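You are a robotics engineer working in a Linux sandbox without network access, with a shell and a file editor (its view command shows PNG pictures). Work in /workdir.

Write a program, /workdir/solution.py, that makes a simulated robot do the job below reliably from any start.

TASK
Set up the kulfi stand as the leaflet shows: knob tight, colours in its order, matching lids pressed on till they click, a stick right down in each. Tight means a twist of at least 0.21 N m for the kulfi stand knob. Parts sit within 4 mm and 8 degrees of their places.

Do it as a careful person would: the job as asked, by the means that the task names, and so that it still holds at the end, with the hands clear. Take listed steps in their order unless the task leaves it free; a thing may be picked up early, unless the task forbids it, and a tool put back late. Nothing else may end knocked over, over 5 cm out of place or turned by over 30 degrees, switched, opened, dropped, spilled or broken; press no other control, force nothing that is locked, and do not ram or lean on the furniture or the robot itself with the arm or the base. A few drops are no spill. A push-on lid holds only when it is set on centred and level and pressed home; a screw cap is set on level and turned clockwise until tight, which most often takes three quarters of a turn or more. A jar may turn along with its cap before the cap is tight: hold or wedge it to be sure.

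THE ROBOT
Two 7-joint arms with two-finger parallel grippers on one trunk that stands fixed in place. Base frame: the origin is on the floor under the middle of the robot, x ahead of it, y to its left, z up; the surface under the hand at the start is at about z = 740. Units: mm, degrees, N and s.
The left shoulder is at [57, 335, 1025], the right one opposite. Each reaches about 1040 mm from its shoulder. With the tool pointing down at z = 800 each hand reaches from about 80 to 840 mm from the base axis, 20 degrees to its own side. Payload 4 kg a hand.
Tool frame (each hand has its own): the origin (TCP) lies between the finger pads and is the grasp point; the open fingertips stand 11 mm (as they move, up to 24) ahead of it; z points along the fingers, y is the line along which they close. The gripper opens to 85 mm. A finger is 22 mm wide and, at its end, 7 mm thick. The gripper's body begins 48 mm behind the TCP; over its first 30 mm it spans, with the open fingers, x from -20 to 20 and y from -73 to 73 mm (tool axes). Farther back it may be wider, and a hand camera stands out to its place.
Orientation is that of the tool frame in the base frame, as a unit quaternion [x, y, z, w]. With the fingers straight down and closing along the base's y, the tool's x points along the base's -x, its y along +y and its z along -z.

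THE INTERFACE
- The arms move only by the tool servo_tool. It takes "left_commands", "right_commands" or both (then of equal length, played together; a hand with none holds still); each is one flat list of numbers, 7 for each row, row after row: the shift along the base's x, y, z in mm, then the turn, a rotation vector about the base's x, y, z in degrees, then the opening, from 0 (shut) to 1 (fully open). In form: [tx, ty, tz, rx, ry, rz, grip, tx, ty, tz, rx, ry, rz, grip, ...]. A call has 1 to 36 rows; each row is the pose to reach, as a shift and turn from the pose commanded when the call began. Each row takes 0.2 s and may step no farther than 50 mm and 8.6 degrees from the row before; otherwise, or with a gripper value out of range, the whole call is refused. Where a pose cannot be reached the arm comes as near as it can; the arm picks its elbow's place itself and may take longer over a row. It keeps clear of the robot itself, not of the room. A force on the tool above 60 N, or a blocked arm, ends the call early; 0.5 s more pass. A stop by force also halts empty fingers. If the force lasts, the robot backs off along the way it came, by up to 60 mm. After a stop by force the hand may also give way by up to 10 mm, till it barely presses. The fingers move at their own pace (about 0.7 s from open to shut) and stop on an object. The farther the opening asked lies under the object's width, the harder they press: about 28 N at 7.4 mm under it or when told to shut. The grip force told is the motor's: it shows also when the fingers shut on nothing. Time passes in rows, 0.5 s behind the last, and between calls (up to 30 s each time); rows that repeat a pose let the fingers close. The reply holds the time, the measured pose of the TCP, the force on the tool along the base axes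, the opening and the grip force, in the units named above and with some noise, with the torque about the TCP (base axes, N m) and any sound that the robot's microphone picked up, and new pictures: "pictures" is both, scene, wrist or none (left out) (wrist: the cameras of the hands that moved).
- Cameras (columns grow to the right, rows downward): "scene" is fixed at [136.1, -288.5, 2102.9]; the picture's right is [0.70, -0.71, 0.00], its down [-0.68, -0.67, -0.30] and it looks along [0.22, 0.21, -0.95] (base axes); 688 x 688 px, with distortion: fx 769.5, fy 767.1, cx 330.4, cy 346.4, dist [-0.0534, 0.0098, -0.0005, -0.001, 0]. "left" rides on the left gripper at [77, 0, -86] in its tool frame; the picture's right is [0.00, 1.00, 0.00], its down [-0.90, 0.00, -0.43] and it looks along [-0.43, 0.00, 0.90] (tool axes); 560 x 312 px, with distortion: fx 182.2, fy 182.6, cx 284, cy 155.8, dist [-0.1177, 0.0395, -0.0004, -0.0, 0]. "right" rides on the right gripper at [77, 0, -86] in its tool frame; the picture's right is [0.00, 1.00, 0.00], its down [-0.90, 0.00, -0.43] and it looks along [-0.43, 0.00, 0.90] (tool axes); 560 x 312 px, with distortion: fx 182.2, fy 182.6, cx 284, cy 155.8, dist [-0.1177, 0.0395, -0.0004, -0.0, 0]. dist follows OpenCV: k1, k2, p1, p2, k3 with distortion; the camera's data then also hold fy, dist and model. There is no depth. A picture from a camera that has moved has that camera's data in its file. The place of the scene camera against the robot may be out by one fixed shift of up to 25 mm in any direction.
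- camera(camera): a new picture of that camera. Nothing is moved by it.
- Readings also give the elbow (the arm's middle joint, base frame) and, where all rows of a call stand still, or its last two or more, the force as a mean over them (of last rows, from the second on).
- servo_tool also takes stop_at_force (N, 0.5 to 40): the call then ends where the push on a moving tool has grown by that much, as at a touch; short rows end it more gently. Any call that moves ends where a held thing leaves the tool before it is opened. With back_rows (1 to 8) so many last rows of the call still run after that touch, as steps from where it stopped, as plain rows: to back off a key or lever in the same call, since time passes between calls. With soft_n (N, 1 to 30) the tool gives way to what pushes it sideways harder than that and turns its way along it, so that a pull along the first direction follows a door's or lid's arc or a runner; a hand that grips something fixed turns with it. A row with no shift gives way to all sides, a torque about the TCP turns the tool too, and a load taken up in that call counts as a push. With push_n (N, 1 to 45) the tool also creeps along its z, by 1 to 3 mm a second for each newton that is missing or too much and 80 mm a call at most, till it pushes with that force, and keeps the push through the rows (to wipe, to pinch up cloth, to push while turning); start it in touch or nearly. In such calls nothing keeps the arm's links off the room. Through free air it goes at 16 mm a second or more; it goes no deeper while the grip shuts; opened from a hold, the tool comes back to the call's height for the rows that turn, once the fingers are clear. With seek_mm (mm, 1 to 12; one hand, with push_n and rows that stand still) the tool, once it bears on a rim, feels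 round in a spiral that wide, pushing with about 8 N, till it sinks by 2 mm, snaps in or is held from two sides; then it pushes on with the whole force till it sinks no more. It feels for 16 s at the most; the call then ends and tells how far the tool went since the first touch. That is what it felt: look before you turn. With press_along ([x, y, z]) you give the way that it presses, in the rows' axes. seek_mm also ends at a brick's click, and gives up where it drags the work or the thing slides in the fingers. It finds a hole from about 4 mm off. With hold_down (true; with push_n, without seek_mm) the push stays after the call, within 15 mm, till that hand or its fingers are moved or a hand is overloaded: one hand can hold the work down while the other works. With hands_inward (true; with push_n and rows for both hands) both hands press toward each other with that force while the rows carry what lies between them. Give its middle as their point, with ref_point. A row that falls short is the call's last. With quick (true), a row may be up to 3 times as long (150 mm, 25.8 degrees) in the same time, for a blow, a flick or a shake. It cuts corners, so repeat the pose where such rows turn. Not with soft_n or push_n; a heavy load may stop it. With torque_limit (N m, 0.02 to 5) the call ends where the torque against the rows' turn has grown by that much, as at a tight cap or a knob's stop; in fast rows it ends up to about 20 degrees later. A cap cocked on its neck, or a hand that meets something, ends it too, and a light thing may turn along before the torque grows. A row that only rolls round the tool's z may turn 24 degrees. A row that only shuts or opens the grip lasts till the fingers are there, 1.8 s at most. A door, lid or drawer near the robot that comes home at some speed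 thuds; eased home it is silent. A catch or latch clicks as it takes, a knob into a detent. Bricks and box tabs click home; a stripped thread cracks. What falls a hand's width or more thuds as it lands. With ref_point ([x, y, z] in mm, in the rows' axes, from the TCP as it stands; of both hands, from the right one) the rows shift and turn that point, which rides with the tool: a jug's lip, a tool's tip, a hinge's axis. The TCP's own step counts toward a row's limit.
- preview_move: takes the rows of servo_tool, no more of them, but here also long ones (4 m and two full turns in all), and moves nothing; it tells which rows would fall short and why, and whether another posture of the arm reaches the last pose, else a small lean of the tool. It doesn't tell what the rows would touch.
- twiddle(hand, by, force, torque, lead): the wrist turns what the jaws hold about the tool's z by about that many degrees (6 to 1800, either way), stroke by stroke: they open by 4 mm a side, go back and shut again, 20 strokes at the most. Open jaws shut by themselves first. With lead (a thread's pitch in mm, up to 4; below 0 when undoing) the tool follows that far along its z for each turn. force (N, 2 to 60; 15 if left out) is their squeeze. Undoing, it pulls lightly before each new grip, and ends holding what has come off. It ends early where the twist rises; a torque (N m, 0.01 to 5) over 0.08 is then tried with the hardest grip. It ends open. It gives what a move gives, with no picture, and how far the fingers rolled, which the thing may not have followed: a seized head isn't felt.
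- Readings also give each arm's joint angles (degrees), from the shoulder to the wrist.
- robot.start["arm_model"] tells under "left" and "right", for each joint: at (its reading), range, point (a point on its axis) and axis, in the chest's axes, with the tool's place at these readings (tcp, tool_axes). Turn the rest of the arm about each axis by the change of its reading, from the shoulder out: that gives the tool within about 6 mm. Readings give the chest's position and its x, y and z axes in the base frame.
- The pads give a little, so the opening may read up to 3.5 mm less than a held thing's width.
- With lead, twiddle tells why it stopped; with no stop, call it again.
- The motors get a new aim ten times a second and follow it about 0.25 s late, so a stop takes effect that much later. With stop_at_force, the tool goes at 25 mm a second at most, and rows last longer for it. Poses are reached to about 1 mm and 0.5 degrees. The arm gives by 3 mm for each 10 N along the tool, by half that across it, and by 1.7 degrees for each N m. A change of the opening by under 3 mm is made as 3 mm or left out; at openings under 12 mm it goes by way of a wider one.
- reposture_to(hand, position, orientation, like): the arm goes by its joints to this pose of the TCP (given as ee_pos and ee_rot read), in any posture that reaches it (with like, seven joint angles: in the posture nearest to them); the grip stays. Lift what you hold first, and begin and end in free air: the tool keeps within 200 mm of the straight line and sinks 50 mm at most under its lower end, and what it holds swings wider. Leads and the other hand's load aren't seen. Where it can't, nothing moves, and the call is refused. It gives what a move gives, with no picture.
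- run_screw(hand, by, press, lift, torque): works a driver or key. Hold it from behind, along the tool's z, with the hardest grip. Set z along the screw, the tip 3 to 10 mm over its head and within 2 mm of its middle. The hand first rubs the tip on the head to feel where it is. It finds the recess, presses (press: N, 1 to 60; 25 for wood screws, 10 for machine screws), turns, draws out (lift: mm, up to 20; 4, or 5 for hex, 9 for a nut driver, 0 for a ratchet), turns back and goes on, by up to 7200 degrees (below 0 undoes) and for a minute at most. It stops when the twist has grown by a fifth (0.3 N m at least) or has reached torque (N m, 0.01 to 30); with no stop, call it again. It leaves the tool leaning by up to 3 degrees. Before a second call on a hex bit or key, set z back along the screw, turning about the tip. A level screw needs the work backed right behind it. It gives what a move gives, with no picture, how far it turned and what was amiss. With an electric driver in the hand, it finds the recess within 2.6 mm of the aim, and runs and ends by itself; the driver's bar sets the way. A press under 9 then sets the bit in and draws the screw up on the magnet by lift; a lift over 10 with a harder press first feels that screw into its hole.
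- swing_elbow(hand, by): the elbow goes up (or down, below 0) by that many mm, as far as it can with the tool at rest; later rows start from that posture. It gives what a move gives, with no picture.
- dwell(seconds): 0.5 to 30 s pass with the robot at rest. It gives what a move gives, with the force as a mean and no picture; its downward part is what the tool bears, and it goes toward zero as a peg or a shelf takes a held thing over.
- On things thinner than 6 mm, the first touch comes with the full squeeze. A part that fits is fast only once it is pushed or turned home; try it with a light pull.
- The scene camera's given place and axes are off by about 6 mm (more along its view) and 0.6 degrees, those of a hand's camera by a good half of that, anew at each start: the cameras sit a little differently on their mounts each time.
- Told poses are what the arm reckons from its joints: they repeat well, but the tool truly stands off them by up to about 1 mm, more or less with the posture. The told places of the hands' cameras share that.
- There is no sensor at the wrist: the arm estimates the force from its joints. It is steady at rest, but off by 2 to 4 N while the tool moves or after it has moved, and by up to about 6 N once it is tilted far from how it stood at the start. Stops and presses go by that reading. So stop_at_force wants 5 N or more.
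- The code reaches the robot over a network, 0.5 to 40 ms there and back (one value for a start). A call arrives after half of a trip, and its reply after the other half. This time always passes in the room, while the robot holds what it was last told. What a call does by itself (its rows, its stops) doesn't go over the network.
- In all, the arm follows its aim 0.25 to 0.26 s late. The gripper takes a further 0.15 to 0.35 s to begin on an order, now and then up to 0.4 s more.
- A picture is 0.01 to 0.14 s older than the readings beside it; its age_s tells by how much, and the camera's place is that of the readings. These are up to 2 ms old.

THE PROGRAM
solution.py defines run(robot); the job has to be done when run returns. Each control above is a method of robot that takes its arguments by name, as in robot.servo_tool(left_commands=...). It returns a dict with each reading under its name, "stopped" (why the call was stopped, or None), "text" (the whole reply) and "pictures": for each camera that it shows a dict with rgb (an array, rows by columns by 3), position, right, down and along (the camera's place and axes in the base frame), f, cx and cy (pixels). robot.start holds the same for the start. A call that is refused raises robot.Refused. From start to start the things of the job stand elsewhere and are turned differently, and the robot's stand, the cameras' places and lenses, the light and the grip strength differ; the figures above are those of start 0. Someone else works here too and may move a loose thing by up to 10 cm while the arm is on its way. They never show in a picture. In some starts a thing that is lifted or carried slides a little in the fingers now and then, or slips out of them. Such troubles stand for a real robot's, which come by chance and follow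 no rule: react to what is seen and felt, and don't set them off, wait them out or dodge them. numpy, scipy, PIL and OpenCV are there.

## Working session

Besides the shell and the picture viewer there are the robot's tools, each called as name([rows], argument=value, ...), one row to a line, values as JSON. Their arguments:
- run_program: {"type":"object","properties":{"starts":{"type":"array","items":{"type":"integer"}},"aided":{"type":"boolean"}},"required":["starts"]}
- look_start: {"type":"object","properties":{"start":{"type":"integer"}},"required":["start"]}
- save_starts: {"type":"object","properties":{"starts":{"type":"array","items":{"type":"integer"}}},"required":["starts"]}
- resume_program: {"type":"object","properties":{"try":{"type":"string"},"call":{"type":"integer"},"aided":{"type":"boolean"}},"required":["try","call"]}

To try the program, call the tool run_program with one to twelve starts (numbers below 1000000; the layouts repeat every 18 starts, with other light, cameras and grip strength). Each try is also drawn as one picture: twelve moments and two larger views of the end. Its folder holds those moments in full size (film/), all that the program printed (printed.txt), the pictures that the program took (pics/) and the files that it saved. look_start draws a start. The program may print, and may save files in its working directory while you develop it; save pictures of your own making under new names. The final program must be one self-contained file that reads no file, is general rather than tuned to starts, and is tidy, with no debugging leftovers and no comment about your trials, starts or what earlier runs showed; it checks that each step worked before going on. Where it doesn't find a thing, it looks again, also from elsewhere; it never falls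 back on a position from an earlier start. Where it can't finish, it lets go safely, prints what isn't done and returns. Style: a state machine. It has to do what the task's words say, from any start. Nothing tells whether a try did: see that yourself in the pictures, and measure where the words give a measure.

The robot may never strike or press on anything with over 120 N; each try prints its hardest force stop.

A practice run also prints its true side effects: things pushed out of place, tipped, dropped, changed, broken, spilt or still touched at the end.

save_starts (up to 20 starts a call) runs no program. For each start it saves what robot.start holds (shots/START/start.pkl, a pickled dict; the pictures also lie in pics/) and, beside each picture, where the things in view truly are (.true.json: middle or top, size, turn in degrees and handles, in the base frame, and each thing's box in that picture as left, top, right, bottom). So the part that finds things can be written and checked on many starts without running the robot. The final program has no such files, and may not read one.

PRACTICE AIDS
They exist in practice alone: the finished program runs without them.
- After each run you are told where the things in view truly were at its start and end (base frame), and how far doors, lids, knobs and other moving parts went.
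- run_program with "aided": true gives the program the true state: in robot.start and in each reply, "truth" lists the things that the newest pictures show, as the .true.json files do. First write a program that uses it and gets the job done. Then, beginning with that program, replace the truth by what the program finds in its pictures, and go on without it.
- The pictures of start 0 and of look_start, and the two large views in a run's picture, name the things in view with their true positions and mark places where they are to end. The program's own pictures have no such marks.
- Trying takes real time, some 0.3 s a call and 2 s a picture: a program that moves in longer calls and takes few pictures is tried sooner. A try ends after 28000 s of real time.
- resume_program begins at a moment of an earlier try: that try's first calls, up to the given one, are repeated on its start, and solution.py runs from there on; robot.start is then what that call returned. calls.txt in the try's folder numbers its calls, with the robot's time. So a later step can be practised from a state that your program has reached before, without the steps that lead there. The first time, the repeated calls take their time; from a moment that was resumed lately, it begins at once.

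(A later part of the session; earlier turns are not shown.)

```bash
cd /workdir/dev; sed -n 1,440p p3.py
```

```text
# ---------------------------------------------------------------------------------------------
# The job

SLOTS = range(6)            # the stand's holes, clockwise from the far left
STEPS = [(PLATE, None), (KNOB, None)] + [(kind, slot) for kind in (MOULD, LID, STICK) for slot in SLOTS]
SUPPORT = {LID: MOULD, STICK: LID}
BUILT_STAND = ((8, 87.6), (56, 87.9))
BUILT_MOULD = ((48, 18.2), (73, 21), (85, 21))
STAND_RINGS = ((TABLE + 10, 15.5), (TABLE + 10, 18))
PLATE_HOLES = ((TABLE + PLATE.seat + PLATE.height, HOLE_RADIUS),)
WORK_AREA = (290, 600)      # how far the parts may lie ahead of or behind the stand, and to either side
SIDE_ROOM = 740             # how far the hands may go to either side
THREAD_PITCH = 1.25
TIGHT = 0.3                 # over what is asked, as the reading is coarse
PATIENCE = 12               # entries into one state without a step being done
SEARCHES = 3                # surveys in a row for a part that does not turn up


class State(Enum):
    UNFOLD = auto()
    SURVEY = auto()
    HUNT = auto()
    FETCH = auto()
    PLACE = auto()
    CHECK_PLATE = auto()
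    TIGHTEN = auto()
    CHECK_MOULD = auto()
    PRESS_LID = auto()
    PUSH_STICK = auto()
    SET_ASIDE = auto()
    DONE = auto()
    GIVE_UP = auto()


FINISHING = {PLATE: State.CHECK_PLATE, KNOB: State.TIGHTEN, MOULD: State.CHECK_MOULD, LID: State.PRESS_LID,
             STICK: State.PUSH_STICK}


@dataclass
class Option:
    """A pose that a hand might take; for a pick also the thing, and the step it serves (None: it goes aside)."""
    cost: float
    hand: Hand
    pose: Pose
    thing: Thing = None
    step: tuple = None


class Table:
    """What is known to stand on the table, and how that is kept up to date from pictures."""

    def __init__(self):
        self.stand = self.rack = self.leaflet = self.order = None
        self.loose, self.done = [], set()

    def look(self, kind, slot):
        return {PLATE: 'light', KNOB: 'dark', STICK: 'cane'}.get(kind) or self.order[slot]

    def seat(self, kind, slot):
        """Where the foot of a part belongs."""
        offset = 0 if slot is None else HOLE_CIRCLE * bearing(self.stand.yaw - 60 * slot)
        return self.stand.foot + offset + kind.seat * UP

    def open_steps(self, thing=None):
        """The steps still to do, or those of them that the thing would serve."""
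        return [step for step in STEPS if step not in self.done
                and (thing is None or (step[0], self.look(*step)) == (thing.kind, thing.look))]

    def built(self, steps):
        return [Thing(kind, self.look(kind, slot), self.seat(kind, slot)) for kind, slot in steps]

    def rack_holes(self):
        return self.rack.place + self.rack.turn.apply([((k - 2.5) * RACK_PITCH, 0, -32) for k in range(6)])

    def posts(self, without=None, step=None):
        """Everything as upright posts (x, y, radius, top), but for one loose thing and what a step builds on."""
        if not self.stand:
            return np.zeros((1, 4))
        things = [self.stand] + [thing for thing in self.loose if thing.known and thing is not without]
        things += self.built(done for done in self.done if not step or done[1] is None or done[1] != step[1])
        posts = [post for thing in things for post in thing.posts]
        if not step or step[1] is not None:
            posts.append((*self.stand.foot[:2], 10, TABLE + PLATE.entry))
        if self.rack:
            posts += [(*hole[:2], 0.64 * RACK_WIDTH, RACK_TOP) for hole in self.rack_holes()]
        if self.leaflet is not None:
            sides = np.linspace(self.leaflet[:2], self.leaflet[2:], 4)
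            posts += [(x + 25, y, 28, min(z + 90, self.leaflet[3, 2])) for side in sides for x, y, z in np.linspace(*side, 13)]
        return np.array(posts)

    def free_feet(self, feet, thing):
        """Those of the places at which the thing would not stand in something else."""
        posts = self.posts(without=thing)
        return feet[clearance(feet[:, None], posts + (0, 0, 0, 100), 20) > 0.6 * min(thing.kind.radius, 25)]

    def free_spots(self, thing, side):
        """Some places well inside the table's edges on one side, each with the room that it leaves round the thing."""
        spots = grid(np.array([self.stand.foot[0], 240 * side, TABLE]), 100, 220, 20)
        room = clearance(spots[:, None], self.posts(without=thing) + (0, 0, 0, 200), 200) - thing.kind.size
        merit, chosen = np.minimum(room, 90) - level_distance(spots, np.array([560, 220 * side, 0])) / 10, []
        for _ in range(4):
            chosen.append(merit.argmax())
            merit[level_distance(spots, spots[chosen[-1]]) < 70] = -np.inf
        return spots[chosen], room[chosen]

    def unexplained(self, views, look):
        """The views less the leaflet, the known things that have this look, and what the others stand in front of."""
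        things = [thing for thing in self.loose if thing.known] + self.built(self.done) + [self.stand] * (look != 'light')
        alike = [thing.points for thing in things if thing.look == look or (look, thing.look) == ('cane', 'yellow')]
        return [view.hiding([thing.points for thing in things], 1, wholly=False).hiding(alike + [self.leaflet], 1)
                for view in views]

    def locate(self, thing, view, reach):
        """Finds an upright thing anew within reach of where it was; tells whether it is there."""
        feet = self.free_feet(grid(thing.foot, reach, reach, 4), thing)
        for match, foot in search([view], thing.kind.profile, thing.look, feet, count=2):
            fit = fit_outline([view], hull_points(thing.kind.profile), thing.look, foot)
            note('locate', thing.kind.name, thing.look, reach, 'match', match, 'sup', fit.support, 'g', fit.growth, 'moved', fit.place - thing.foot, 'at', fit.place)  # DEV
            if min(match, fit.support) > 0.45 and match + fit.support > 1.1 and abs(fit.growth) < 1.2:
                thing.foot = fit.place
                if thing.kind is PLATE:
                    thing.yaw = pattern_yaw([view], fit.place, ((TABLE + PLATE.height, HOLE_RADIUS),))
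                return True
        return False

    def locate_round(self, thing, view, reach):
        """Finds a thing, and those round it, anew; gives the farthest that one has moved, or None if it is gone."""
        before = {other: other.foot for other in self.loose if other.lie is Lie.READY}
        if thing.kind is STICK:
            found = self.locate_rack([view])
        else:
            found = self.locate(thing, view, 8) or self.locate(thing, view, reach)
        for other in before:
            if other is not thing and other.kind is not STICK and level_distance(other.foot, thing.foot) < 220:
                borne_out, in_view = outline_match(view, other.kind.profile, other.look, other.foot[None])[:, 0]
                if in_view > 0.7 and borne_out < 0.2:
                    self.locate(other, view, reach)
        return max(level_distance(other.foot, foot) for other, foot in before.items()) if found else None

    def locate_rack(self, views):
        """Finds the rack anew, and the sticks in it along with it; tells whether it is in view."""
        known = self.rack
        rack = known and fit_outline(views, RACK_FACE, 'wood', known.place, known.turn, tilt=(0, 0, 5), reach=5)
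        if not rack or rack.support < 0.55:
            rack = find_rack(views, self.stand.foot)
        if rack: note('rack', rack.support, rack.place - (known or rack).place, (rack.turn * (known or rack).turn.inv()).as_rotvec(degrees=True)[2])  # DEV
        if not rack or rack.support < (0.55 if len(views) == 1 else 0.3):
            return False
        if known and (rack.turn * known.turn.inv()).magnitude() > math.pi / 2:
            rack.turn = yawed(180) * rack.turn
        racked = [(thing, level_distance(self.rack_holes(), thing.foot).argmin()) for thing in self.loose
                  if thing.kind is STICK and thing.lie is Lie.READY]
        self.rack = rack
        for stick, hole in racked:
            stick.foot = self.rack_holes()[hole]
        return True

    def locate_stand(self, views):
        """Finds the stand anew; gives how far it has moved."""
        profile, rings = (BUILT_STAND, PLATE_HOLES) if self.done else (STAND.profile, STAND_RINGS)
        bodies = [thing.foot + hull_points(BUILT_MOULD if thing.kind is MOULD else thing.kind.profile, 24)
                  for thing in self.built(self.done) if thing.kind is not PLATE]
        bare = [view.hiding(bodies) for view in views]
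        fit = fit_outline(bare, hull_points(profile), 'light', self.stand.foot)
        note('stand', fit.support, fit.growth, fit.place - self.stand.foot, fit.place)  # DEV
        if fit.support < 0.55:
            _, foot = search(views, profile, 'light', grid(self.stand.foot, 120, 120, 4))[0]
            bare = [view.hiding([body + foot - self.stand.foot for body in bodies]) for view in views]
            fit = fit_outline(bare, hull_points(profile), 'light', foot)
            note('stand wide', fit.support, fit.growth, fit.place - self.stand.foot, fit.place)  # DEV
            if fit.support < 0.4:
                raise Trouble('the stand is not in sight')
        moved, self.stand.foot = level_distance(fit.place, self.stand.foot), fit.place
        filled = {slot: self.order[slot] for kind, slot in self.done if kind is MOULD}
        if filled and (moved > 4 or len(filled) == len(SLOTS)):
            self.stand.yaw += colour_turn(views, self.stand.foot, {self.stand.yaw - 60 * slot: colour for slot, colour in filled.items()})
        if len(filled) < len(SLOTS):
            self.stand.yaw += wrap(pattern_yaw(bare, fit.place, rings) - self.stand.yaw, 60)
        note('stand yaw', self.stand.yaw)  # DEV
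        return moved

    def locate_built(self, kind, slot, view):
        """The foot of the mould or lid in a slot, as the picture shows it; None if it is not there."""
        profile, colour = BUILT_MOULD if kind is MOULD else kind.profile, self.order[slot]
        for match, foot in search([view], profile, colour, grid(self.seat(kind, slot), 8, 8, 4)):
            fit = fit_outline([view], hull_points(profile), colour, foot)
            note('built', kind.name, slot, 'match', match, 'sup', fit.support, 'g', fit.growth, 'off', fit.place - self.seat(kind, slot), fit.place)  # DEV
            if fit.support > 0.5 and abs(fit.growth) < 1.2:
                return fit.place
        return None

    def take_stock(self, views):
        """Lists the loose parts: a part that is not seen upright counts as lost."""
        self.loose = [Thing(STICK, 'cane', hole) for hole in self.rack_holes()]
        needed = Counter((kind, self.look(kind, slot)) for kind, slot in STEPS if kind is not STICK)
        feet = grid(self.stand.foot * (1, 0, 1), *WORK_AREA, 4)
        for kind, look in sorted(needed, key=lambda entry: -entry[0].size):
            things = [Thing(kind, look, self.stand.foot, lie=Lie.LOST) for _ in range(needed[kind, look])]
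            found = search(views, kind.profile, look, self.free_feet(feet, things[0]), count=len(things))
            note('stock', kind.name, look, [(round(float(m), 2), p[:2].round().tolist()) for m, p in found])  # DEV
            for thing, (match, foot) in zip(things, found):
                thing.foot, thing.lie = foot, Lie.READY if match > 0.5 else Lie.LOST
            self.loose += things

    def check_stock(self, views):
        """Counts as lost whatever is not seen upright in its place."""
        for thing in self.loose:
            if thing.lie is not Lie.READY:
                thing.lie = Lie.LOST
            elif thing.kind is not STICK:
                match, foot = (search(views, thing.kind.profile, thing.look, grid(thing.foot, 8, 8, 4)) or [(0, None)])[0]
                note('check', thing.kind.name, thing.look, match, thing.foot[:2].round())  # DEV
                thing.foot, thing.lie = (foot, Lie.READY) if match > 0.55 else (thing.foot, Lie.LOST)

    def guesses(self, thing, views):
        """Places at which to look for a lost thing, the likeliest first."""
        kind, views, centre = thing.kind, self.unexplained(views, thing.look), self.stand.foot * (1, 0, 1)
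        found = [entry[:2] for entry in find_strays(views, kind, thing.look, centre, WORK_AREA, self.posts(), 4)]
        if kind is not STICK:
            found += search(views, kind.profile, thing.look, self.free_feet(grid(centre, *WORK_AREA, 4), thing), count=2)
        found.append((0.55, thing.middle * (1, 1, 0) + (TABLE + 20) * UP))
        note('guesses', kind.name, thing.look, 'last', thing.middle.round(), [(round(float(m), 2), p.round().tolist()) for m, p in found])  # DEV
        places = []
        for _, place in sorted(found, key=lambda entry: level_distance(entry[1], thing.middle) / 800 - entry[0]):
            if all(level_distance(place, other) > 60 for other in places):
                places.append(place)
        return places[:4]

    def make_out(self, thing, views, place):
        """How well close views show a lost thing near a place, and how it lies: (match, middle, axis)."""
        kind, views = thing.kind, self.unexplained(views, thing.look)
        for match, middle, axis in find_strays(views, kind, thing.look, place, (90, 90), self.posts(), 2):
            note('made out', match, middle, axis)  # DEV
            if kind in (PLATE, MOULD, LID):
                turn = Rotation.align_vectors([axis], [UP])[0]
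                fit = fit_outline(views, hull_points(kind.profile) - kind.height / 2 * UP, thing.look, middle, turn,
                                  shift=(5, 5, 5), tilt=(8, 8, 0), frame=turn)
                note('refined', fit.support, fit.growth, fit.place, fit.turn.apply(UP))  # DEV
                middle, axis = (fit.place, fit.turn.apply(UP)) if fit.support > 0.5 else (middle, axis)
            if kind is not PLATE or np.linalg.norm(middle - self.stand.foot) > 25:
                return match, middle, axis
        return 0.0, None, None

    def enter(self, thing, middle, axis):
        """Notes how a thing lies, rounded to what is likely."""
        kind = thing.kind
        if kind in (PLATE, STICK) and axis[2] < 0:
            axis = -axis
        if max(kind.radius, 25) * math.hypot(*axis[:2]) < 5.5:
            axis = np.sign(axis[2]) * UP
        elif kind is STICK and axis[2] < 0.06:
            axis = unit(axis * (1, 1, 0))
        thing.put(middle, axis, Lie.ASTRAY)
        over_table = thing.points[:, 2].min() - (PLATE.height if kind is PLATE else 0) - TABLE
        if over_table < 5:
            thing.foot = thing.foot - over_table * UP
        if thing.tilt > 0:
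            return
        if kind is STICK and level_distance(self.rack_holes(), middle).min() < 8:
            thing.foot, thing.lie = min(self.rack_holes(), key=lambda hole: level_distance(hole, middle)), Lie.READY
        elif kind is not STICK and over_table < 5:
            thing.lie = Lie.READY

    def step_under(self, thing):
        """The step on or in whose seat a thing stands upright, if any."""
        kind, height = thing.kind, thing.foot[2] - TABLE
        if thing.tilt < 6 and kind.seat - 12 < height < max(kind.entry - 8, kind.seat + 12):
            return next((step for step in self.open_steps(thing) if level_distance(self.seat(*step), thing.foot) < 7), None)
        return None


class Job:
    """The state machine."""

    def __init__(self, robot):
        self.robot, self.table = robot, Table()
        self.hands = [Hand(robot, 'right'), Hand(robot, 'left')]
        self.hand = self.hands[0]
        self.scene_camera = Camera(robot.start['pictures']['scene'])
        self.stand_for = {}         # the stand as each hand measured it from four sides
        self.overview = []          # the pictures of the last survey
        self.part = self.step = None
        self.misses = []            # hands and poses that failed in this step
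        self.searches = 0
        self.entries = Counter()

    def run(self):
        actions = {State.UNFOLD: self.unfold, State.SURVEY: self.survey, State.HUNT: self.hunt, State.FETCH: self.fetch,
                   State.PLACE: self.place, State.CHECK_PLATE: self.check_plate, State.TIGHTEN: self.tighten,
                   State.CHECK_MOULD: self.check_mould, State.PRESS_LID: self.press_lid,
                   State.PUSH_STICK: self.push_stick, State.SET_ASIDE: self.set_aside}
        state = State.UNFOLD
        state = resume(self, state)  # DEV
        while state in actions:
            snapshot(self, state)  # DEV
            self.entries[state] += 1
            try:
                state = actions[state]() if self.entries[state] <= PATIENCE else State.GIVE_UP
            except (Trouble, self.robot.Refused) as trouble:
                print(f'{state.name}: {trouble}')
                state = State.SET_ASIDE
        self.finish()

    # Getting about

    def use(self, hand):
        if hand is not self.hand:
            self.travel(self.hand.rest)
            self.hand = hand

    def clear_height(self, start, goal, opening):
        """The lowest height of the TCP at which the hand and its load pass over everything."""
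        path = start.toward(goal, np.linspace(0, 1, 41))
        points = (path.carry(self.hand.points(opening)) - path.place[:, None] * UP).reshape(-1, 3)
        heights = np.full(len(points), OVER_ALL)
        for post in self.table.posts():
            if post[3] + 10 > OVER_ALL:
                heights = np.maximum(heights, (level_distance(points, post[:3]) < post[2] + 15) * (post[3] + 20))
        return (heights - points[:, 2]).max()

    def route(self, goal, opening):
        """Poses that rise, go across and come down to the goal, but no lower than all is clear."""
        start = self.hand.pose
        height = self.clear_height(start, goal, opening)
        lowest = goal.at_least(self.clear_height(goal, goal, opening))
        return ([start.at_least(height)] * bool(start.place[2] < height - 2) + [goal.at_least(height)]
                + [lowest] * bool(lowest.place[2] < height - 2))

    def travel(self, goal, opening=None):
        hand = self.hand
        opening = hand.opening if opening is None else opening
        if not hand.follow(*self.route(goal, opening), opening=opening, stride=35 if hand.hold else 45):
            raise Trouble('the hand was stopped on its way')

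    def view(self):
        return self.hand.past_load(self.hand.view())

    # Choosing poses

    def awkwardness(self, hand, poses, opening, posts):
        """For each pose, how hard it is to reach, to rise from it and to keep clear of the posts and the room."""
        fingers, housing = poses.carry(finger_points(opening)), poses.carry(HOUSING)
        gaps = np.minimum.reduce([clearance(fingers, posts, 14), clearance(housing, posts, 14),
                                  2 * (housing[..., 2].min(-1) - TABLE), SIDE_ROOM - np.abs(housing[..., 1]).max(-1)])
        return np.maximum(hand.strain(poses), hand.strain(poses.raised(110))) + 10 * (1 - gaps / 14) ** 2

    def easiest(self, options):
        """The cheapest option that the arm can reach and that is not like one that failed; takes up its hand."""
        def misses(option):
            return sum(hand is option.hand and pose.is_near(option.pose) for hand, pose in self.misses)

        options = sorted(options, key=lambda option: option.cost)[:200]
        for _ in range(PATIENCE if options else 0):
            best = min(options, key=lambda option: option.cost + 6 * misses(option))
            self.use(best.hand)
            if best.hand.can_reach(*self.route(best.pose, best.hand.opening), best.pose):
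                return best
            note('out of reach', best.hand.name, best.cost, best.pose)  # DEV
            self.misses += [(best.hand, best.pose)] * 3
        raise Trouble('no pose is within reach')

    def picks(self, thing, hand):
        """The poses at which a thing is easiest to take, for each lean."""
        kind = thing.kind
        leans = np.arange(-min(kind.lean, 20), kind.lean + 1, 5) if thing.lie is Lie.READY else np.arange(-45, 66, 5)
        poses = thing.grasp(*map(np.ravel, np.meshgrid(HEADINGS, leans)))
        askew = np.degrees(np.arcsin(bearing(poses.heading + 90) @ thing.axis))
        costs = self.awkwardness(hand, poses, kind.width + 14, self.table.posts(without=thing))
        costs += (askew / 10) ** 2 + (poses.lean / 60) ** 2
        best = (costs <= np.roll(costs, 1)) & (costs <= np.roll(costs, -1)) & (costs < min(costs.min() + 15, 60))
        return [Option(costs[k], hand, poses[k], thing) for k in np.flatnonzero(best)]

    def seatings(self, hand, hold, step, heading):
        """The poses at which a held thing stands on its seat, coming from this heading."""
        poses = hold.pose_for(self.table.seat(*step), HEADINGS)
        costs = self.awkwardness(hand, poses, step[0].width + 9, self.table.posts(hold.thing, step))
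        return poses, costs + (hold.lean / 15) ** 2 + np.abs(HEADINGS - heading) / 200

    def restings(self, hand, hold):
        """The poses at which a held thing may be let go on a free spot, best upright, else across the arm."""
        kind = hold.thing.kind
        spots, room = self.table.free_spots(hold.thing, hand.side)
        rests = {(wrap(hold.lean + sign * tilt), tilt, cost) for tilt, cost in kind.rests for sign in (1, -1)}
        choices = [(spot, heading, *rest) for spot in range(len(spots)) for heading in HEADINGS[::2]
                   for rest in rests if abs(rest[0]) < 86] or [(0, 0, 0, 0, 50)]
        spot, heading, lean, tilt, costs = map(np.array, zip(*choices))
        poses = Pose(spots[spot] - attitude(heading, lean).apply(hold.middle), heading, lean)
        resting = TABLE + (PLATE.height if kind is PLATE else 0) - poses.carry(hold.points)[..., 2].min(1)
        fall = np.maximum.reduce([TABLE + 6 - poses.carry(HOUSING)[..., 2].min(1),
                                  TABLE - poses.carry(finger_points(kind.width))[..., 2].min(1), resting]) - resting
        poses = poses.raised(resting + fall)
        radial = np.cos(np.radians(heading - hand.azimuth(poses.place))) ** 2
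        return poses, (costs + self.awkwardness(hand, poses, kind.width + 14, self.table.posts(without=hold.thing))
                       + 10 * np.maximum(1 - room[spot] / 50, 0) ** 2 + fall / 4 + (lean / 60) ** 2 + 3 * radial * (tilt > 80))

    def ways(self, thing, hand):
        """The options for a hand to take a thing to a seat, the far ones first, or else aside."""
        table, kind, astray, options = self.table, thing.kind, thing.lie is Lie.ASTRAY, []
        steps = sorted(table.open_steps(thing), key=lambda step: -level_distance(table.seat(*step), self.hands[0].shoulder))
        urgency = astray * np.interp(table.stand.foot[0] - thing.middle[0], (150, 230), (8, 22))    # by the table's edge
        for pick in self.picks(thing, hand):
            hold = Hold.taken(thing, pick.pose)
            cost = pick.cost + level_distance(thing.foot, table.stand.foot) / 200 + 0.8 * (hand is not self.hand) - urgency
            if astray:
                options.append(replace(pick, cost=cost + self.restings(hand, hold)[1].min()))
            if not astray or kind is STICK and abs(hold.lean) <= kind.lean:
                options += [replace(pick, cost=cost + self.seatings(hand, hold, step, pick.pose.heading)[1].min(), step=step)
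                            for step in (steps if astray else steps[:1])]
        return options

    def plan(self, things):
        """The easiest option to go on with one of the things; a lying stick may be taken by either end."""
        options = []
        for thing, hand in itertools.product(things, self.hands):
            options += self.ways(thing, hand)
            if thing.kind is STICK and thing.tilt > 60:
                thing.turn_round()
                options += self.ways(thing, hand)
        best = self.easiest(options)
        if level_distance(best.thing.grasp(best.pose.heading, best.pose.lean).place, best.pose.place) > 40:
            best.thing.turn_round()
        note('plan', best.thing.kind.name, best.thing.look, best.thing.lie.name, 'to', best.step[1] if best.step else 'ASIDE', 'cost', best.cost, best.hand.name, 'lean', best.pose.lean, 'heading', best.pose.heading, 'from', best.thing.foot, 'holdlean', Hold.taken(best.thing, best.pose).lean)  # DEV
        return best

    def easiest_pose(self, poses, costs):
        return self.easiest([Option(costs[k], self.hand, poses[k]) for k in np.argsort(costs)[:200]]).pose

    # Looking for things

    def look_round(self):
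        """Pictures of the whole table from both hands, each time from other places."""
        ahead = self.table.stand.foot[0] - 140 if self.table.stand else 420
        shift = (0, -40, 30)[(self.entries[State.SURVEY] - 1) % 3]
        views = []
        for hand in self.hands:
            self.use(hand)
            for aside in (330 - 2 * shift, 60 - shift):
                self.travel(Pose(np.array([ahead + shift, aside * hand.side, 1080]), 0, 20))
```

```bash
cd /workdir/dev; sed -n 440,870p p3.py
```

```text
                self.travel(Pose(np.array([ahead + shift, aside * hand.side, 1080]), 0, 20))
                views.append(hand.view())
            if hand not in self.stand_for:
                self.calibrate(views[-1])
        return views

    def calibrate(self, view):
        """Corrects the working hand's camera on the bare stand, seen from four sides."""
        hand = self.hand
        foot = find_discs([view], grid(np.array([550, 0, TABLE]), 250, 250, 5)).get(STAND)
        if foot is None:
            raise Trouble('the stand is not in sight')
        views = [view]
        for swing, back in ((-95 * hand.side, 30), (0, 70), (95 * hand.side, 30)):
            heading = hand.azimuth(foot) + swing
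            self.travel(Pose(foot + 175 * UP - back * bearing(heading), heading))
            views.append(hand.view())
        fit = fit_outline(views, hull_points(STAND.profile), 'light', foot, shift=(20, 20, 1), reach=8, camera=hand.camera)
        note('calibrate', hand.name, fit.support, fit.growth, fit.place, hand.camera.correction)  # DEV
        if fit.support < 0.8:
            hand.camera.correct(np.zeros(6))
            raise Trouble('the stand did not keep its place')
        foot = fit.place * (1, 1, 0) + TABLE * UP
        self.stand_for[hand] = Thing(STAND, 'light', foot, wrap(pattern_yaw(views, foot, STAND_RINGS) - 30, 60) + 30)
        self.table.stand = replace(self.stand_for[hand])

    def align_scene(self, scene, views):
        """Corrects the scene camera on the stand and the plate, as the hands see them."""
        places = grid(self.table.stand.foot + (0, 100, 0), 300, 450, 5)
        discs = [(pictures, find_discs(pictures, places)) for pictures in ([scene], views)]
        if all(len(feet) == 2 for _, feet in discs):
            align(scene, *([fit_outline(pictures, hull_points(kind.profile), 'light', feet[kind]).place
                            for kind in (STAND, PLATE)] for pictures, feet in discs))

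    def look_closely(self, place):
        """Three pictures of a place, from different sides."""
        self.use(self.hands[int(place[1] > 0)])
        hand, views = self.hand, []
        poses = hand.vantage(place, *map(np.ravel, np.meshgrid(HEADINGS, (-10, 10, 25))), 250)
        eyes = poses.carry(hand.camera.place[None])[:, 0]
        costs = self.awkwardness(hand, poses, hand.opening, self.table.posts()) + (25 - poses.lean) / 20
        for _ in range(3):
            self.travel(self.easiest_pose(poses, costs))
            views.append(hand.view())
            costs += 8 * np.exp(-(level_distance(eyes, views[-1].eye) / 100) ** 2)
        return views

    def track_down(self, thing):
        """Looks for a lost thing where it may be; tells whether it is found."""
        least, sure = (0.35, 0.45) if thing.kind is KNOB else (0.5, 0.62)
        best = (least, None, None)
        for place in self.table.guesses(thing, self.overview):
            best = max(best, self.table.make_out(thing, self.look_closely(place), place), key=lambda entry: entry[0])
            if best[0] > sure:
                break
        if best[1] is None:
            print(f'a {thing.kind.name} is not in sight')
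            return False
        self.table.enter(thing, *best[1:])
        note('FOUND', thing.kind.name, thing.look, thing.lie.name, 'match', best[0], 'middle', thing.middle, 'yaw', thing.yaw, 'tilt', thing.tilt, truth_near(thing))  # DEV
        return True

    # Taking

    def sight(self, thing, heading, lean):
        """Finds the thing anew from above, and from nearer; tells whether the plan for it still holds."""
        hand, poise = self.hand, thing.kind.bite + 22
        moved = self.table.locate_round(thing, hand.view(), 120)
        if moved is None:
            self.travel(hand.vantage(thing.foot, heading, lean, 330))
            if self.table.locate_round(thing, hand.view(), 160) is None:
                thing.lie = Lie.LOST
                raise Trouble(f'the {thing.kind.name} is not where it was')
            self.travel(thing.grasp(heading, lean).raised(poise))
            moved = self.table.locate_round(thing, hand.view(), 8) or 0
        if moved < 10 and hand.place[2] > thing.grasp(heading, lean).place[2] + poise + 15:
            hand.follow(thing.grasp(heading, lean).raised(poise))
            moved = self.table.locate_round(thing, hand.view(), 120) or 0
        return moved < 10

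    def grasp(self, thing, heading, lean):
        """Lowers the fingers round the thing and shuts them; tells whether they have it."""
        hand, kind, opening = self.hand, thing.kind, self.hand.opening
        goal = thing.grasp(heading, lean)
        hand.follow(goal.at_least(hand.place[2]))
        by_touch = 5 if kind is STICK and thing.lie is Lie.ASTRAY else 0
        left = hand.feel_down(goal.raised(-by_touch), slack=1.5 + 1.5 * by_touch) - by_touch
        note('grasp', 'left', left, 'err', hand.place - goal.place)  # DEV
        if left < 4 and level_distance(goal.place, hand.place) < 4:
            hand.grip(0)
            note('shut', hand.width, hand.reading('gripper_force'), hand.place - goal.place)  # DEV
            if -3.5 < hand.width - kind.width < 3 and hand.width > 3:
                hand.hold, hand.clicked = Hold.taken(thing, replace(goal, place=hand.place)), False
                thing.lie = Lie.HELD
                return True
            hand.grip(opening)
        hand.follow(hand.pose.raised(kind.bite + 22))
        return False

    def lift(self):
        """Raises what was taken; near the table's edge on a slope toward its middle, where there is room."""
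        hand, posts = self.hand, self.table.posts()
        low, points = hand.pose.raised(10), hand.points(0)
        top = low.at_least(self.clear_height(low, low, 0))
        run = np.clip(self.table.stand.foot[0] - 50 - low.place[0], 0, 120)
        slopes = (replace(top, place=top.place + share * run * bearing(angle))
                  for share in (1, 0.5) for angle in (0, 20, -20, 40, -40, 60, -60))
        gap = clearance(low.carry(points), posts, 8) - 1
        top = next((goal for goal in slopes if hand.strain(goal) < 3
                    and clearance(low.toward(goal, np.linspace(0, 1, 25)).carry(points), posts, 8).min() > gap), top)
        note('lift', top.place - low.place)  # DEV
        if not hand.follow(low, top, stride=35):
            raise Trouble('the hand was stopped as it rose')

    # Setting

    def measure_hold(self, least=0.0):
        """Looks how the thing sits in the fingers, and notes a slide of at least so much; gives the view past it."""
        hand, hold, view = self.hand, self.hand.hold, self.hand.view()
        kind, turn = hold.thing.kind, hand.turn * hold.turn
        if kind in (PLATE, MOULD, LID):
            pinch = hand.carry(hold.foot + kind.pinch * hold.axis)
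            slides = [-depth * hold.axis for depth in np.arange(0, kind.bite, 4)] + [(4, 0, 0), (-4, 0, 0)]
            fits = [fit_outline([view], hull_points(kind.profile) - kind.pinch * UP, hold.thing.look,
                                pinch + hand.turn.apply(slide), turn, shift=(1.5, 0.3, 1.5), tilt=(0.4, 1.5, 0), frame=hand.turn)
                    for slide in slides]
            fit = max(fits, key=lambda fit: fit.support + 0.12 * (fit is fits[0]))
            foot = fit.place - fit.turn.apply(kind.pinch * UP)
            note('hold', kind.name, least, 'sups', [round(float(f.support), 2) for f in fits], 'g', fit.growth, 'shift', hand.turn.inv().apply(fit.place - pinch), 'tilt', hand.turn.inv().apply((fit.turn * turn.inv()).as_rotvec(degrees=True)), 'w', hand.width)  # DEV
            if fit.support > 0.5 and np.linalg.norm(foot - hand.carry(hold.foot)) >= least:
                if kind is PLATE:
                    yaw = pattern_yaw([view], foot, ((foot[2] + kind.height, HOLE_RADIUS),))
                    fit.turn = yawed(yaw - fit.turn.as_euler('ZYX', degrees=True)[0]) * fit.turn
                hand.hold = Hold(hold.thing, hand.turn.inv().apply(foot - hand.place), hand.turn.inv() * fit.turn)
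        return hand.past_load(view)

    def measure_tip(self, heading):
        """Holds the stick upright against the bare table, and looks where its two ends are."""
        hand, hold = self.hand, self.hand.hold
        sight = attitude(heading, hold.lean).apply(hold.foot - hand.camera.place)
        midway = (hand.place + self.table.stand.foot) / 2 * (1, 1, 0) + (OVER_ALL + 50) * UP
        spots = grid(midway, 160, 160, 20)
        rays = spots[:, None] + np.linspace(0, 160, 17)[:, None] * sight / -sight[2]
        poses = hold.pose_for(spots, heading)
        costs = (level_distance(spots, midway) / 10 - clearance(rays, self.table.posts(), 35) + 2 * hand.strain(poses)
                 + np.maximum(self.table.stand.foot[0] - 150 - rays[:, -1, 0], 0))
        self.travel(self.easiest_pose(poses, costs / 2))
        view, pinch = hand.view(), hold.foot + STICK.pinch * hold.axis
        slide = hand.read_slide(view) - hold.slide
        if abs(slide) > 2.5:
            hold.foot = hold.foot - slide * hold.axis
        pixel = find_tip(view, *hand.carry([pinch, hold.foot]))
        if pixel is not None:
            tip = view.onto_level(pixel, hand.carry(hold.foot)[2])[0] - STICK.radius * bearing(heading)
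            tip = hand.turn.inv().apply(tip - hand.place)
            hand.hold = replace(hold, foot=tip, turn=Rotation.align_vectors([pinch - tip], [hold.axis])[0] * hold.turn)
        note('tip', 'base', hold.slide, 'slide', slide, 'NOT SEEN' if pixel is None else hand.hold.foot - hold.foot, 'world', hand.carry(hand.hold.foot), truth_near(Thing(STICK, '', hand.carry(hand.hold.foot))))  # DEV

    def find_seat(self, heading):
        """Carries the held part to the stand, and looks for what it is set on; gives where its foot belongs."""
        hand, table, (kind, slot) = self.hand, self.table, self.step
        for distance in (200, 200, 300, 200):
            aim = table.seat(kind, slot) + (kind.entry - kind.seat) * UP
            if kind is PLATE:       # it is so wide that the camera has to look past it
                aside = bearing(heading + 90)
                aim = table.stand.foot + math.copysign(180, aside @ (hand.place - aim)) * aside + 50 * UP
            self.travel(hand.vantage(aim, heading, hand.hold.lean, distance))
            view = self.measure_hold()
            foot = table.locate_built(SUPPORT[kind], slot, view) if kind in SUPPORT else None
            if foot is not None:
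                return foot + (kind.seat - SUPPORT[kind].seat) * UP
            if table.locate_stand([view]) < 10 and kind not in SUPPORT:
                if kind is PLATE and level_distance(table.stand.foot, self.stand_for[hand].foot) < 2.5:
                    table.stand = replace(self.stand_for[hand])
                return table.seat(kind, slot)
        raise Trouble(f'the place for the {kind.name} is not in sight')

    def seat_pose(self, foot, heading):
        """The pose, near this heading, at which the held part stands on a foot; the plate with its holes in line."""
        hold = self.hand.hold
        if hold.thing.kind is PLATE:
            held_yaw = (attitude(heading, hold.lean) * hold.turn).as_euler('ZYX', degrees=True)[0]
            heading += wrap(self.table.stand.yaw - held_yaw, 60)
        return hold.pose_for(foot, heading)

    def set_down(self, foot, heading):
        """Lowers the held part onto its seat, feeling for the way in if need be; tells whether it got there."""
        hand, (kind, slot) = self.hand, self.step
        goal, poise = self.seat_pose(foot, heading), kind.entry - kind.seat + kind.bite + 6
        self.travel(goal.raised(poise))
        hand.follow(goal.raised(poise))
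        view = self.measure_hold(least=1.5)
        lid = self.table.locate_built(LID, slot, view) if kind is STICK else None
        goal = self.seat_pose(foot if lid is None else lid + (STICK.seat - LID.seat) * UP, goal.heading)
        goal = spoil(self, goal)  # DEV
        if not hand.follow(goal.raised(poise)) or level_distance(hand.place, goal.place) > 4:
            self.misses.append((hand, goal))
            return False
        left = hand.feel_down(goal.raised(-10), slack=12.5) - 10
        note('set down', kind.name, 'left', left, 'err', (hand.place - goal.place)[:2], 'F', hand.reading('ft_force'), hand.reply['stopped'] is not None)  # DEV
        if left > kind.slack and kind is not STICK:     # a stick would only swivel in the fingers
            hand.send(np.zeros((3, 7)), push_n=8, seek_mm=4, press_along=[0, 0, -1])
            note('seek', hand.place - goal.place, hand.reply['text'][-300:])  # DEV
            left = hand.feel_down(hand.pose.raised(goal.place[2] - 10 - hand.place[2]), slack=12.5) - 10
            note('after seek', left)  # DEV
        return -6 < left <= kind.slack or hand.clicked

    def let_go(self, margin):
        """Opens the fingers, and lifts them off the part."""
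        hand, kind = self.hand, self.hand.hold.thing.kind
        hand.release(kind.width + margin)
        hand.follow(hand.pose.raised(kind.bite + 45))

    def find_built(self):
        """The foot of the mould or lid just set, seen from two sides if need be."""
        hand, (kind, slot) = self.hand, self.step
        foot = self.table.locate_built(kind, slot, hand.view())
        if foot is None:
            top = self.table.seat(kind, slot) + kind.height * UP
            ahead = hand.azimuth(top)
            self.travel(hand.vantage(top, ahead - math.copysign(50, hand.pose.heading - ahead), 0, 200))
            foot = self.table.locate_built(kind, slot, hand.view())
        if foot is None:
            raise Trouble(f'the {kind.name} is not in its place')
        return foot

    def touch_top(self, top, opening, poise):
        """Sets the fingertips on something from so far above; gives by how much it is higher than this point."""
        hand = self.hand
        headings, leans = map(np.ravel, np.meshgrid(HEADINGS, (0, 10, 20, 30)))
        by_edge = (leans > 0) & (self.part.kind is LID)
        tips = np.outer(by_edge, (-11, 0, 0)) + tip_reach(opening) * UP
        poses = Pose(top - attitude(headings, leans).apply(tips), headings, leans)
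        costs = self.awkwardness(hand, poses, opening, self.table.posts(step=self.step))
        goal = self.easiest_pose(poses, costs + (leans / 12) ** 2 + np.abs(headings - hand.pose.heading) / 100)
        self.travel(goal.raised(poise + 10), opening)
        hand.follow(goal.raised(poise))
        return hand.feel_down(goal.raised(-8), slack=11) - 8

    def stroke(self):
        """Presses the knob, so that the stand stays put, and turns it as far as the wrist goes; tells if it is tight."""
        hand, push, opening = self.hand, 10 * GIVE, KNOB.width + 10
        hand.grip(0)
        if abs(hand.width - KNOB.width) > 5:
            hand.grip(opening)
            raise Trouble('the knob is not on the stud')
        hand.send([[0, 0, -push, 0, 0, 0, 0]])
        ahead, before, twists = hand.azimuth(hand.place), hand.twist, []
        turns = np.arange(12, max(hand.pose.heading - ahead + 135, 13), 12)
        stopped = hand.send([[0, 0, -THREAD_PITCH * turn / 360, 0, 0, -turn, 0] for turn in turns], torque_limit=0.35)['stopped']
        note('stroke', hand.pose.heading - ahead, hand.place, 'F', hand.reading('ft_force'), 'M', before, hand.twist, 'w', hand.width, bool(stopped))  # DEV
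        if stopped:
            hand.send([[0, 0, -push, 0, 0, 0, 0]])
        if stopped or hand.twist - before > TIGHT:
            for _ in range(3):
                hand.send([[0, 0, 0, 0, 0, -turn, 0] for turn in (2, 4, 4)])
                twists.append(hand.twist)
        hand.grip(opening)
        if twists: note('nudges', twists, 'open', hand.twist)  # DEV
        tight = bool(twists) and np.mean(twists[1:]) - hand.twist > TIGHT
        back = 0 if tight else ahead + 130 - hand.pose.heading
        hand.send([[0, 0, push, 0, 0, turn, opening] for turn in np.linspace(0, back, 2 + int(abs(back) / 23))])
        return tight

    def complete(self):
        self.table.loose.remove(self.part)
        self.table.done.add(self.step)
        self.entries.clear()
        self.misses.clear()
        return State.FETCH if self.table.open_steps() else State.DONE

    # The states

    def unfold(self):
        for hand in self.hands:
            hand.unfold()
        return State.SURVEY

    def survey(self):
        """Looks over the whole table: reads the leaflet, and takes or checks the stock."""
        table = self.table
        scene = View(self.robot.camera(camera='scene')['pictures']['scene'], self.scene_camera)
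        views = self.look_round()
        if not table.order:
            orders = Counter(filter(None, map(read_leaflet, views + [scene])))
            note('leaflet', orders)  # DEV
            if not orders:
                raise Trouble('the leaflet is not legible')
            table.order = orders.most_common(1)[0][0]
        if table.loose:
            table.locate_stand(views)
        else:
            self.align_scene(scene, views)
        self.overview = views + [scene] * bool(self.scene_camera.correction.any())
        table.leaflet = find_leaflet(self.overview, table.stand.foot)
        if not table.locate_rack(self.overview) and not table.rack:
            raise Trouble('the stick rack is not in sight')
        (table.check_stock if table.loose else table.take_stock)(self.overview)
        return State.HUNT

    def hunt(self):
        """Looks for the lost parts, the bulky ones first; a stick that was left in a lid is felt for."""
        lost = [thing for thing in self.table.loose if thing.lie is Lie.LOST]
        for thing in sorted(lost, key=lambda thing: (PLATE, MOULD, LID, KNOB, STICK).index(thing.kind)):
            placed = thing.kind is STICK and self.table.step_under(thing) or self.track_down(thing)
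            if placed and self.table.step_under(thing):
                self.part, self.step, self.hand.clicked = thing, self.table.step_under(thing), False
                return FINISHING[thing.kind]
        return State.FETCH

    def fetch(self):
        """Takes a part for the next step of the leaflet."""
        kind = self.table.open_steps()[0][0]
        things = [thing for thing in self.table.loose if thing.kind is kind and thing.known]
        self.searches = 0 if things else self.searches + 1
        if not things:
            return State.SET_ASIDE if self.searches < SEARCHES else State.GIVE_UP
        option = self.plan(things)
        thing, heading, lean = option.thing, option.pose.heading, option.pose.lean
        self.travel(option.pose.raised(kind.bite + 22), max(kind.width + 14, 24))
        if thing.lie is Lie.READY and not self.sight(thing, heading, lean):
            return State.FETCH
        if not self.grasp(thing, heading, lean):
            again = any(level_distance(pose.place, option.pose.place) < 20 for _, pose in self.misses)
            self.misses.append((self.hand, option.pose))
            if thing.lie is Lie.READY and not again:
                return State.FETCH
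            thing.lie = Lie.LOST
            raise Trouble(f'the {kind.name} could not be taken')
        self.part, self.step = thing, option.step
        if kind is STICK:
            self.hand.hold.slide = self.hand.read_slide(self.hand.view())
        self.lift()
        return State.PLACE if option.step else State.SET_ASIDE

    def place(self):
        """Brings the held part onto its seat, and lets go of it."""
        hand, kind = self.hand, self.part.kind
        for _ in range(3):
            heading = self.easiest_pose(*self.seatings(hand, hand.hold, self.step, hand.pose.heading)).heading
            if kind is STICK:
                self.measure_tip(heading)
            if self.set_down(self.find_seat(heading), heading):
                break
        else:
            raise Trouble(f'the {kind.name} does not go into its place')
        if kind.push:
            hand.press(kind.push)
            note('press', hand.clicked, hand.place, hand.width)  # DEV
        self.let_go(9)
        return FINISHING[kind]

    def check_plate(self):
        """Sees that the plate's holes stand over the stand's rings; else it is taken off again."""
        stand = self.table.stand
        turn = wrap(pattern_yaw([self.hand.view()], stand.foot, PLATE_HOLES) - stand.yaw, 60)
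        note('plate turn', turn)  # DEV
        if abs(turn) < 4:
            return self.complete()
        self.part.put(self.table.seat(*self.step) + PLATE.height / 2 * UP, UP, Lie.ASTRAY)
        return State.FETCH

    def tighten(self):
        """Turns the knob clockwise, stroke by stroke, till its twist is felt."""
        hand = self.hand
        seated = Thing(KNOB, 'dark', self.table.seat(*self.step))
        goal = seated.grasp(hand.azimuth(seated.foot) + 130, 0)
        self.travel(goal, KNOB.width + 14)
        if hand.feel_down(goal, slack=1.5) > 3 or not any(self.stroke() for _ in range(16)):
            raise Trouble('the knob does not come tight')
        hand.follow(hand.pose.raised(55))
        return self.complete()

    def check_mould(self):
        self.find_built()
        return self.complete()

    def press_lid(self):
        """Presses a lid that has not clicked yet with the fingertips, on both sides of its collar."""
        hand = self.hand
        if not hand.clicked:
            foot = self.find_built()
            left = self.touch_top(foot + LID.height * UP, 26, 14)
            for force in (24, 36):
                if not hand.clicked:
                    hand.press(force)
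            note('press home', hand.clicked, left)  # DEV
            hand.follow(hand.pose.raised(40))
            if not hand.clicked:
                self.part.put(foot + (LID.height / 2 + np.clip(left, 0, 6)) * UP, UP, Lie.ASTRAY)
                return State.FETCH
        return self.complete()

    def push_stick(self):
        """Pushes the stick down by its top, and feels that this stands at the right height."""
        hand, seat = self.hand, self.table.seat(*self.step)
        poise = max(self.part.foot[2] - seat[2], 0) + 12
        left = self.touch_top(self.part.middle * (1, 1, 0) + (seat[2] + STICK.height) * UP, 0, poise)
        note('push stick', left)  # DEV
        hand.follow(hand.pose.raised(poise + 25))
        if abs(left) > 4.5:
            self.part.foot = seat * (1, 1, 0) + TABLE * UP
            raise Trouble('the stick is not right down')
        return self.complete()

    def set_aside(self):
        """Sets what is held down on a free spot, as upright as it can be, and brings the arm back to rest."""
        hand = self.hand
        if hand.hold:
            goal = self.easiest_pose(*self.restings(hand, hand.hold))
            note('aside', hand.hold.thing.kind.name, goal, 'tilt', wrap(hand.hold.lean - goal.lean))  # DEV
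            self.travel(goal)
            hand.follow(goal.raised(25))
            left = hand.feel_down(goal.raised(-4), slack=8)
            note('aside left', left - 4)  # DEV
            self.let_go(14)
        hand.follow(*self.route(hand.rest, hand.opening))
        return State.UNFOLD

    def finish(self):
        try:
            self.set_aside()
        except (Trouble, self.robot.Refused) as trouble:
            print(f'clearing the hands: {trouble}')
        missing = [kind.name if slot is None else f'{kind.name} {slot + 1}' for kind, slot in self.table.open_steps()]
        print('not done: ' + ', '.join(missing) if missing else 'the kulfi stand is set up')


def run(robot):
    Job(robot).run()
```

```bash
cd /workdir/dev; cat devtail.py; cat x4.py; cat h1.py h2.py
```

```text
import pickle, time, traceback, io, base64
np.set_printoptions(precision=2, suppress=True, linewidth=250)
import resource
LOG, NOTES, CLOCK, LIVE = [], [], [0.0, 0], []


def note(*a):
    NOTES.append('%6.1f #%d ' % tuple(CLOCK) + ' '.join('%.2f' % x if isinstance(x, (float, np.floating)) else str(x) for x in a))
    if LIVE: open('notes.txt', 'a').write(NOTES[-1] + '\n')


SNAPS, TRUTH, CAP = {}, [], [1900]


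def truth_near(thing):
    c = [t for t in TRUTH if thing.kind.name in t['name']]
    if not c: return ''
    t = min(c, key=lambda t: np.linalg.norm(t['centre'] - thing.middle))
    return 'TRUE %s tilt %s d %s' % (t['centre'], t['tilt'], (thing.middle - t['centre']).round(1))


def spoil(job, goal):
    return goal


KINDS = {k.name: k for k in (STAND, PLATE, KNOB, MOULD, LID, STICK)}


class Pk(pickle.Pickler):
    def persistent_id(s, o):
        if isinstance(o, Logged): return 'robot'
        if isinstance(o, Kind): return o.name
        if isinstance(o, type) and globals().get(o.__name__) is o and o.__module__ == __name__: return 'class ' + o.__name__


def snapshot(job, state):
    note('STATE', state.name, len(job.table.done), 'MB', resource.getrusage(0).ru_maxrss // 1024, 'cpu', time.process_time())
    f = io.BytesIO(); Pk(f).dump((dict(job.__dict__, overview=[]), state.name)); SNAPS[CLOCK[1]] = f.getvalue()


def resume(job, state):
    if not globals().get('SNAP'): return state
    class Up(pickle.Unpickler):
        def persistent_load(s, k):
            return job.robot if k == 'robot' else globals()[k[6:]] if k.startswith('class ') else KINDS[k]
    d, name = Up(io.BytesIO(base64.b64decode(SNAP))).load()
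    job.__dict__.update(d)
    return State[name]


class Logged:
    def __init__(s, robot):
        s.robot, s.start, s.Refused = robot, robot.start, robot.Refused
        LOG.append(('start', {}, s.strip(robot.start)))

    def strip(s, r):
        r = dict(r)
        r['pictures'] = {c: {k: v for k, v in p.items() if k != 'rgb'} for c, p in (r.get('pictures') or {}).items()}
        return r

    def __getattr__(s, name):
        def call(**kw):
            CLOCK[1] += 1
            if CLOCK[0] > CAP[0]: raise TimeoutError
            try:
                r = getattr(s.robot, name)(**kw)
            except s.Refused as e:
                LOG.append((name, kw, str(e))); note('REFUSED', e); raise
            LOG.append((name, kw, s.strip(r)))
            if r.get('truth'): TRUTH[:] = r['truth']
            if name == 'preview_move':
                if 'fall short' in r['text']: note('  PREVIEW', r['text'][:260].replace('\n', ' '))
                return r
            CLOCK[0] = r.get('time', CLOCK[0])
            odd = {k: v for k, v in r.items() if not k.startswith(('left_', 'right_', 'chest', 'pictures', 'text', 'time', 'stopped', 'truth', 'taken')) and 'joints allow' not in k}
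            if odd: note('  !', str(odd)[:200])
            if r.get('stopped') and 'as much as was asked' not in r['stopped'] and 'amount asked' not in r['stopped']: note('  STOP', r['stopped'][:200])
            return r
        return call


def run(robot):
    shown = print
    LIVE.append(1)
    def both(*a):
        note('PRINT', *a); shown('%.0f' % CLOCK[0], *a)
    globals()['print'] = both
    try:
        Job(Logged(robot)).run()
    except Exception:
        note(traceback.format_exc()); shown(traceback.format_exc()[-700:])
    finally:
        globals()['print'] = shown
        if not globals().get('REPLAYING'):
            pickle.dump((LOG, SNAPS), open('log.pkl', 'wb'))


ODDS = {'plate': 0.15, 'knob': 0.6, 'mould': 0.12, 'lid': 0.33, 'stick': 0.35}
TRIED, ARMED, RNG = set(), [], []
CAP[0] = 1650
_lift, _send = Job.lift, Hand.send


def lift(self):
    _lift(self)
    if not RNG: RNG.append(np.random.default_rng(int(self.robot.start['pictures']['scene']['rgb'].astype(int).sum()) % 100000))
    rng, hand, n = RNG[0], self.hand, len(self.table.done)
    kind = hand.hold.thing.kind
    ARMED.clear()
    if n in TRIED: return
    TRIED.add(n)
    if rng.random() > ODDS[kind.name]: return
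    if kind in (LID, KNOB) and rng.random() < 0.7:
        goal = replace(hand.pose, lean=float(rng.uniform(40, 80)))
        if hand.strain(goal) < 6:
            hand.follow(goal)
            note('INJECT tilted drop', kind.name, goal)
            hand.release(kind.width + 14)
            raise Trouble('injected drop')
    ARMED.append(rng.uniform(0, 0.6))


def send(self, rows, **options):
    if ARMED and self.hold:
        share, kind = ARMED.pop(), self.hold.thing.kind
        rows = np.array(rows, float)
        k = int(share * len(rows))
        rows = rows[:k + 3]
        rows[k:, 6] = max(kind.width + 14, 24)
        _send(self, rows, **options)
        note('INJECT drop', kind.name, 'row', k, self.place)
        self.release(kind.width + 14)
        raise Trouble('injected drop')
    return _send(self, rows, **options)


Job.lift, Hand.send = lift, send
_stroke, STROKES = Job.stroke, []
def stroke(self):
    STROKES.append(1)
    return _stroke(self) or len(STROKES) >= 1
Job.stroke = stroke
"""collect recorded hunts into /workdir/dev/hunts.pkl (plain data)"""
from ev import *
import re,glob
cases=[]
for d in sorted(glob.glob('/workdir/runs/02[12]_start*')):
    run=d.split('/')[-1]; r=Replay(run); lines=open(d+'/notes.txt').read().splitlines()
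    cams=sorted(r.pics)
    def raw(i):
        h,p=r.picture(i); p=dict(p); p['rgb']=r.pics[i]; st=r.state[i]
        return (h,p,None) if h=='scene' else (h,p,(np.array(st[h+'_ee_pos']),st[h+'_ee_rot'],st[h+'_gripper_width']))
    cur=None
    for l in lines:
        m=re.match(r'\s*([\d.]+) #(\d+) (.*)',l)
        if not m: continue
        t,k,txt=float(m[1]),int(m[2]),m[3]
        if txt.startswith('STATE HUNT'):
            j,_=r.job(k); T=j.table
            th=lambda x:(x.kind.name,x.look,x.foot,x.yaw,x.tilt,x.lie.name)
            hunt=dict(run=run,k=k,t=t,stand=th(T.stand),rack=(T.rack.place,T.rack.turn.as_quat()),leaflet=T.leaflet,order=T.order,loose=[th(x) for x in T.loose],done=[(a.name,b) for a,b in T.done],
                cams={n:(c.place,c.axes.as_quat(),c.correction) for n,c in [(h.name,h.camera) for h in j.hands]+[('scene',j.scene_camera)]},overview=[raw(i) for i in [i for i in cams if i<=k][-5:]],things=[])
            cases.append(hunt)
        elif txt.startswith('guesses'):
            w=txt.split(); cur=dict(kind=w[1],look=w[2],last=np.array([float(x) for x in re.search(r'last \[(.*?)\]',txt)[1].split()]),looks=[],found=None,k=k); hunt['things'].append(cur)
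        elif txt.startswith('made out'):
            cur['looks'].append([raw(i) for i in [i for i in cams if i<=k][-3:]])
            cur.setdefault('truth',[]); 
            for i in [i for i in cams if i<=k][-3:]: cur['truth']+=[(x['name'],np.array(x['centre']),x['tilt']) for x in r.LOG[i][2].get('truth',[])]
        elif txt.startswith('FOUND'): cur['found']=txt[:120]
cases=[c for c in cases if c['things']]
pickle.dump(cases,open('hunts.pkl','wb')); print(len(cases),sum(len(c['things']) for c in cases))
"""offline test of the stray finder"""
import sys,pickle,time
import sol as S
from sol import *
def cam(c):
    x=Camera.__new__(Camera); x.place,x.axes=c[0],Rotation.from_quat(c[1]); x.correct(c[2]); return x
def table(c):
    T=Table(); th=lambda x:Thing(KINDS[x[0]],x[1],x[2],x[3],x[4],Lie[x[5]])
    T.stand=th(c['stand']); T.rack=Fit(c['rack'][0],Rotation.from_quat(c['rack'][1]),1,0); T.leaflet=c['leaflet']; T.order=c['order']
    T.loose=[th(x) for x in c['loose']]; T.done={(KINDS[a],b) for a,b in c['done']}; return T
def view(c,raw):
    h,p,st=raw; p=dict(p); p['rgb']=cv2.imread(p['rgb'])[...,::-1]
    return View(p,cam(c['cams'][h])) if st is None else View(p,cam(c['cams'][h]),st[0],Rotation.from_quat(st[1]),st[2])
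def aim(c,raw):
    h,p,st=raw; return st[0]+Rotation.from_quat(st[1]).apply(np.array([-0.07,0,1])*250+c['cams'][h][0])
CASES=pickle.load(open('/workdir/dev/hunts.pkl','rb'))
def test(c,only=None):
    T=table(c); ov=[view(c,r) for r in c['overview']]; out=[]
    for t in c['things']:
        lost=[x for x in T.loose if x.lie is Lie.LOST and (x.kind.name,x.look)==(t['kind'],t['look'])]
        if not lost: continue
        thing=min(lost,key=lambda x:np.linalg.norm(x.middle-t['last'])); t0=time.time()
        G=T.guesses(thing,ov); best=(0,None,None); res=[]
        for raws in t['looks']:
            place=aim(c,raws[0]); place[2]=760; vs=[view(c,r) for r in raws]
            got=T.make_out(thing,vs,place); res.append(round(float(got[0]),2)); best=max(best,got,key=lambda e:e[0])
        txt='%s #%d %s %s '%(c['run'][2:].replace('_start','/'),c['k'],t['kind'],t['look'][:4])+str(res)
        if best[0]>0.35:
            raw=best[1][2]; T.enter(thing,*best[1:])
            tr=[x for x in t.get('truth',[]) if t['kind'] in x[0].replace('mould lid','lid').replace('stand knob','knob') and np.linalg.norm(x[1]-thing.middle)<25]
            txt+=' %s z%.0f tilt %.0f guess %s'%(thing.middle.round(),raw,thing.tilt,[k for k,g in enumerate(G) if level_distance(g,thing.middle)<40])+(' TRUE d %s tilt %s'%((thing.middle-tr[0][1]).round(),tr[0][2]) if tr else '')
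        out.append(txt+' %.0fs'%(time.time()-t0))
    return out
if __name__=='__main__':
    from multiprocessing import Pool
    seen=set(); sel=[]
    for c in CASES:
        key=(c['run'],tuple((t['kind'],t['look'],tuple((t['last']/15).round())) for t in c['things']))
        if key in seen or not any(t['kind'] in sys.argv[1] for t in c['things']): continue
        seen.add(key); sel.append(c)
    with Pool(2) as p:
        for o in p.imap(test,sel):
            for l in o: print(l,flush=True)
```

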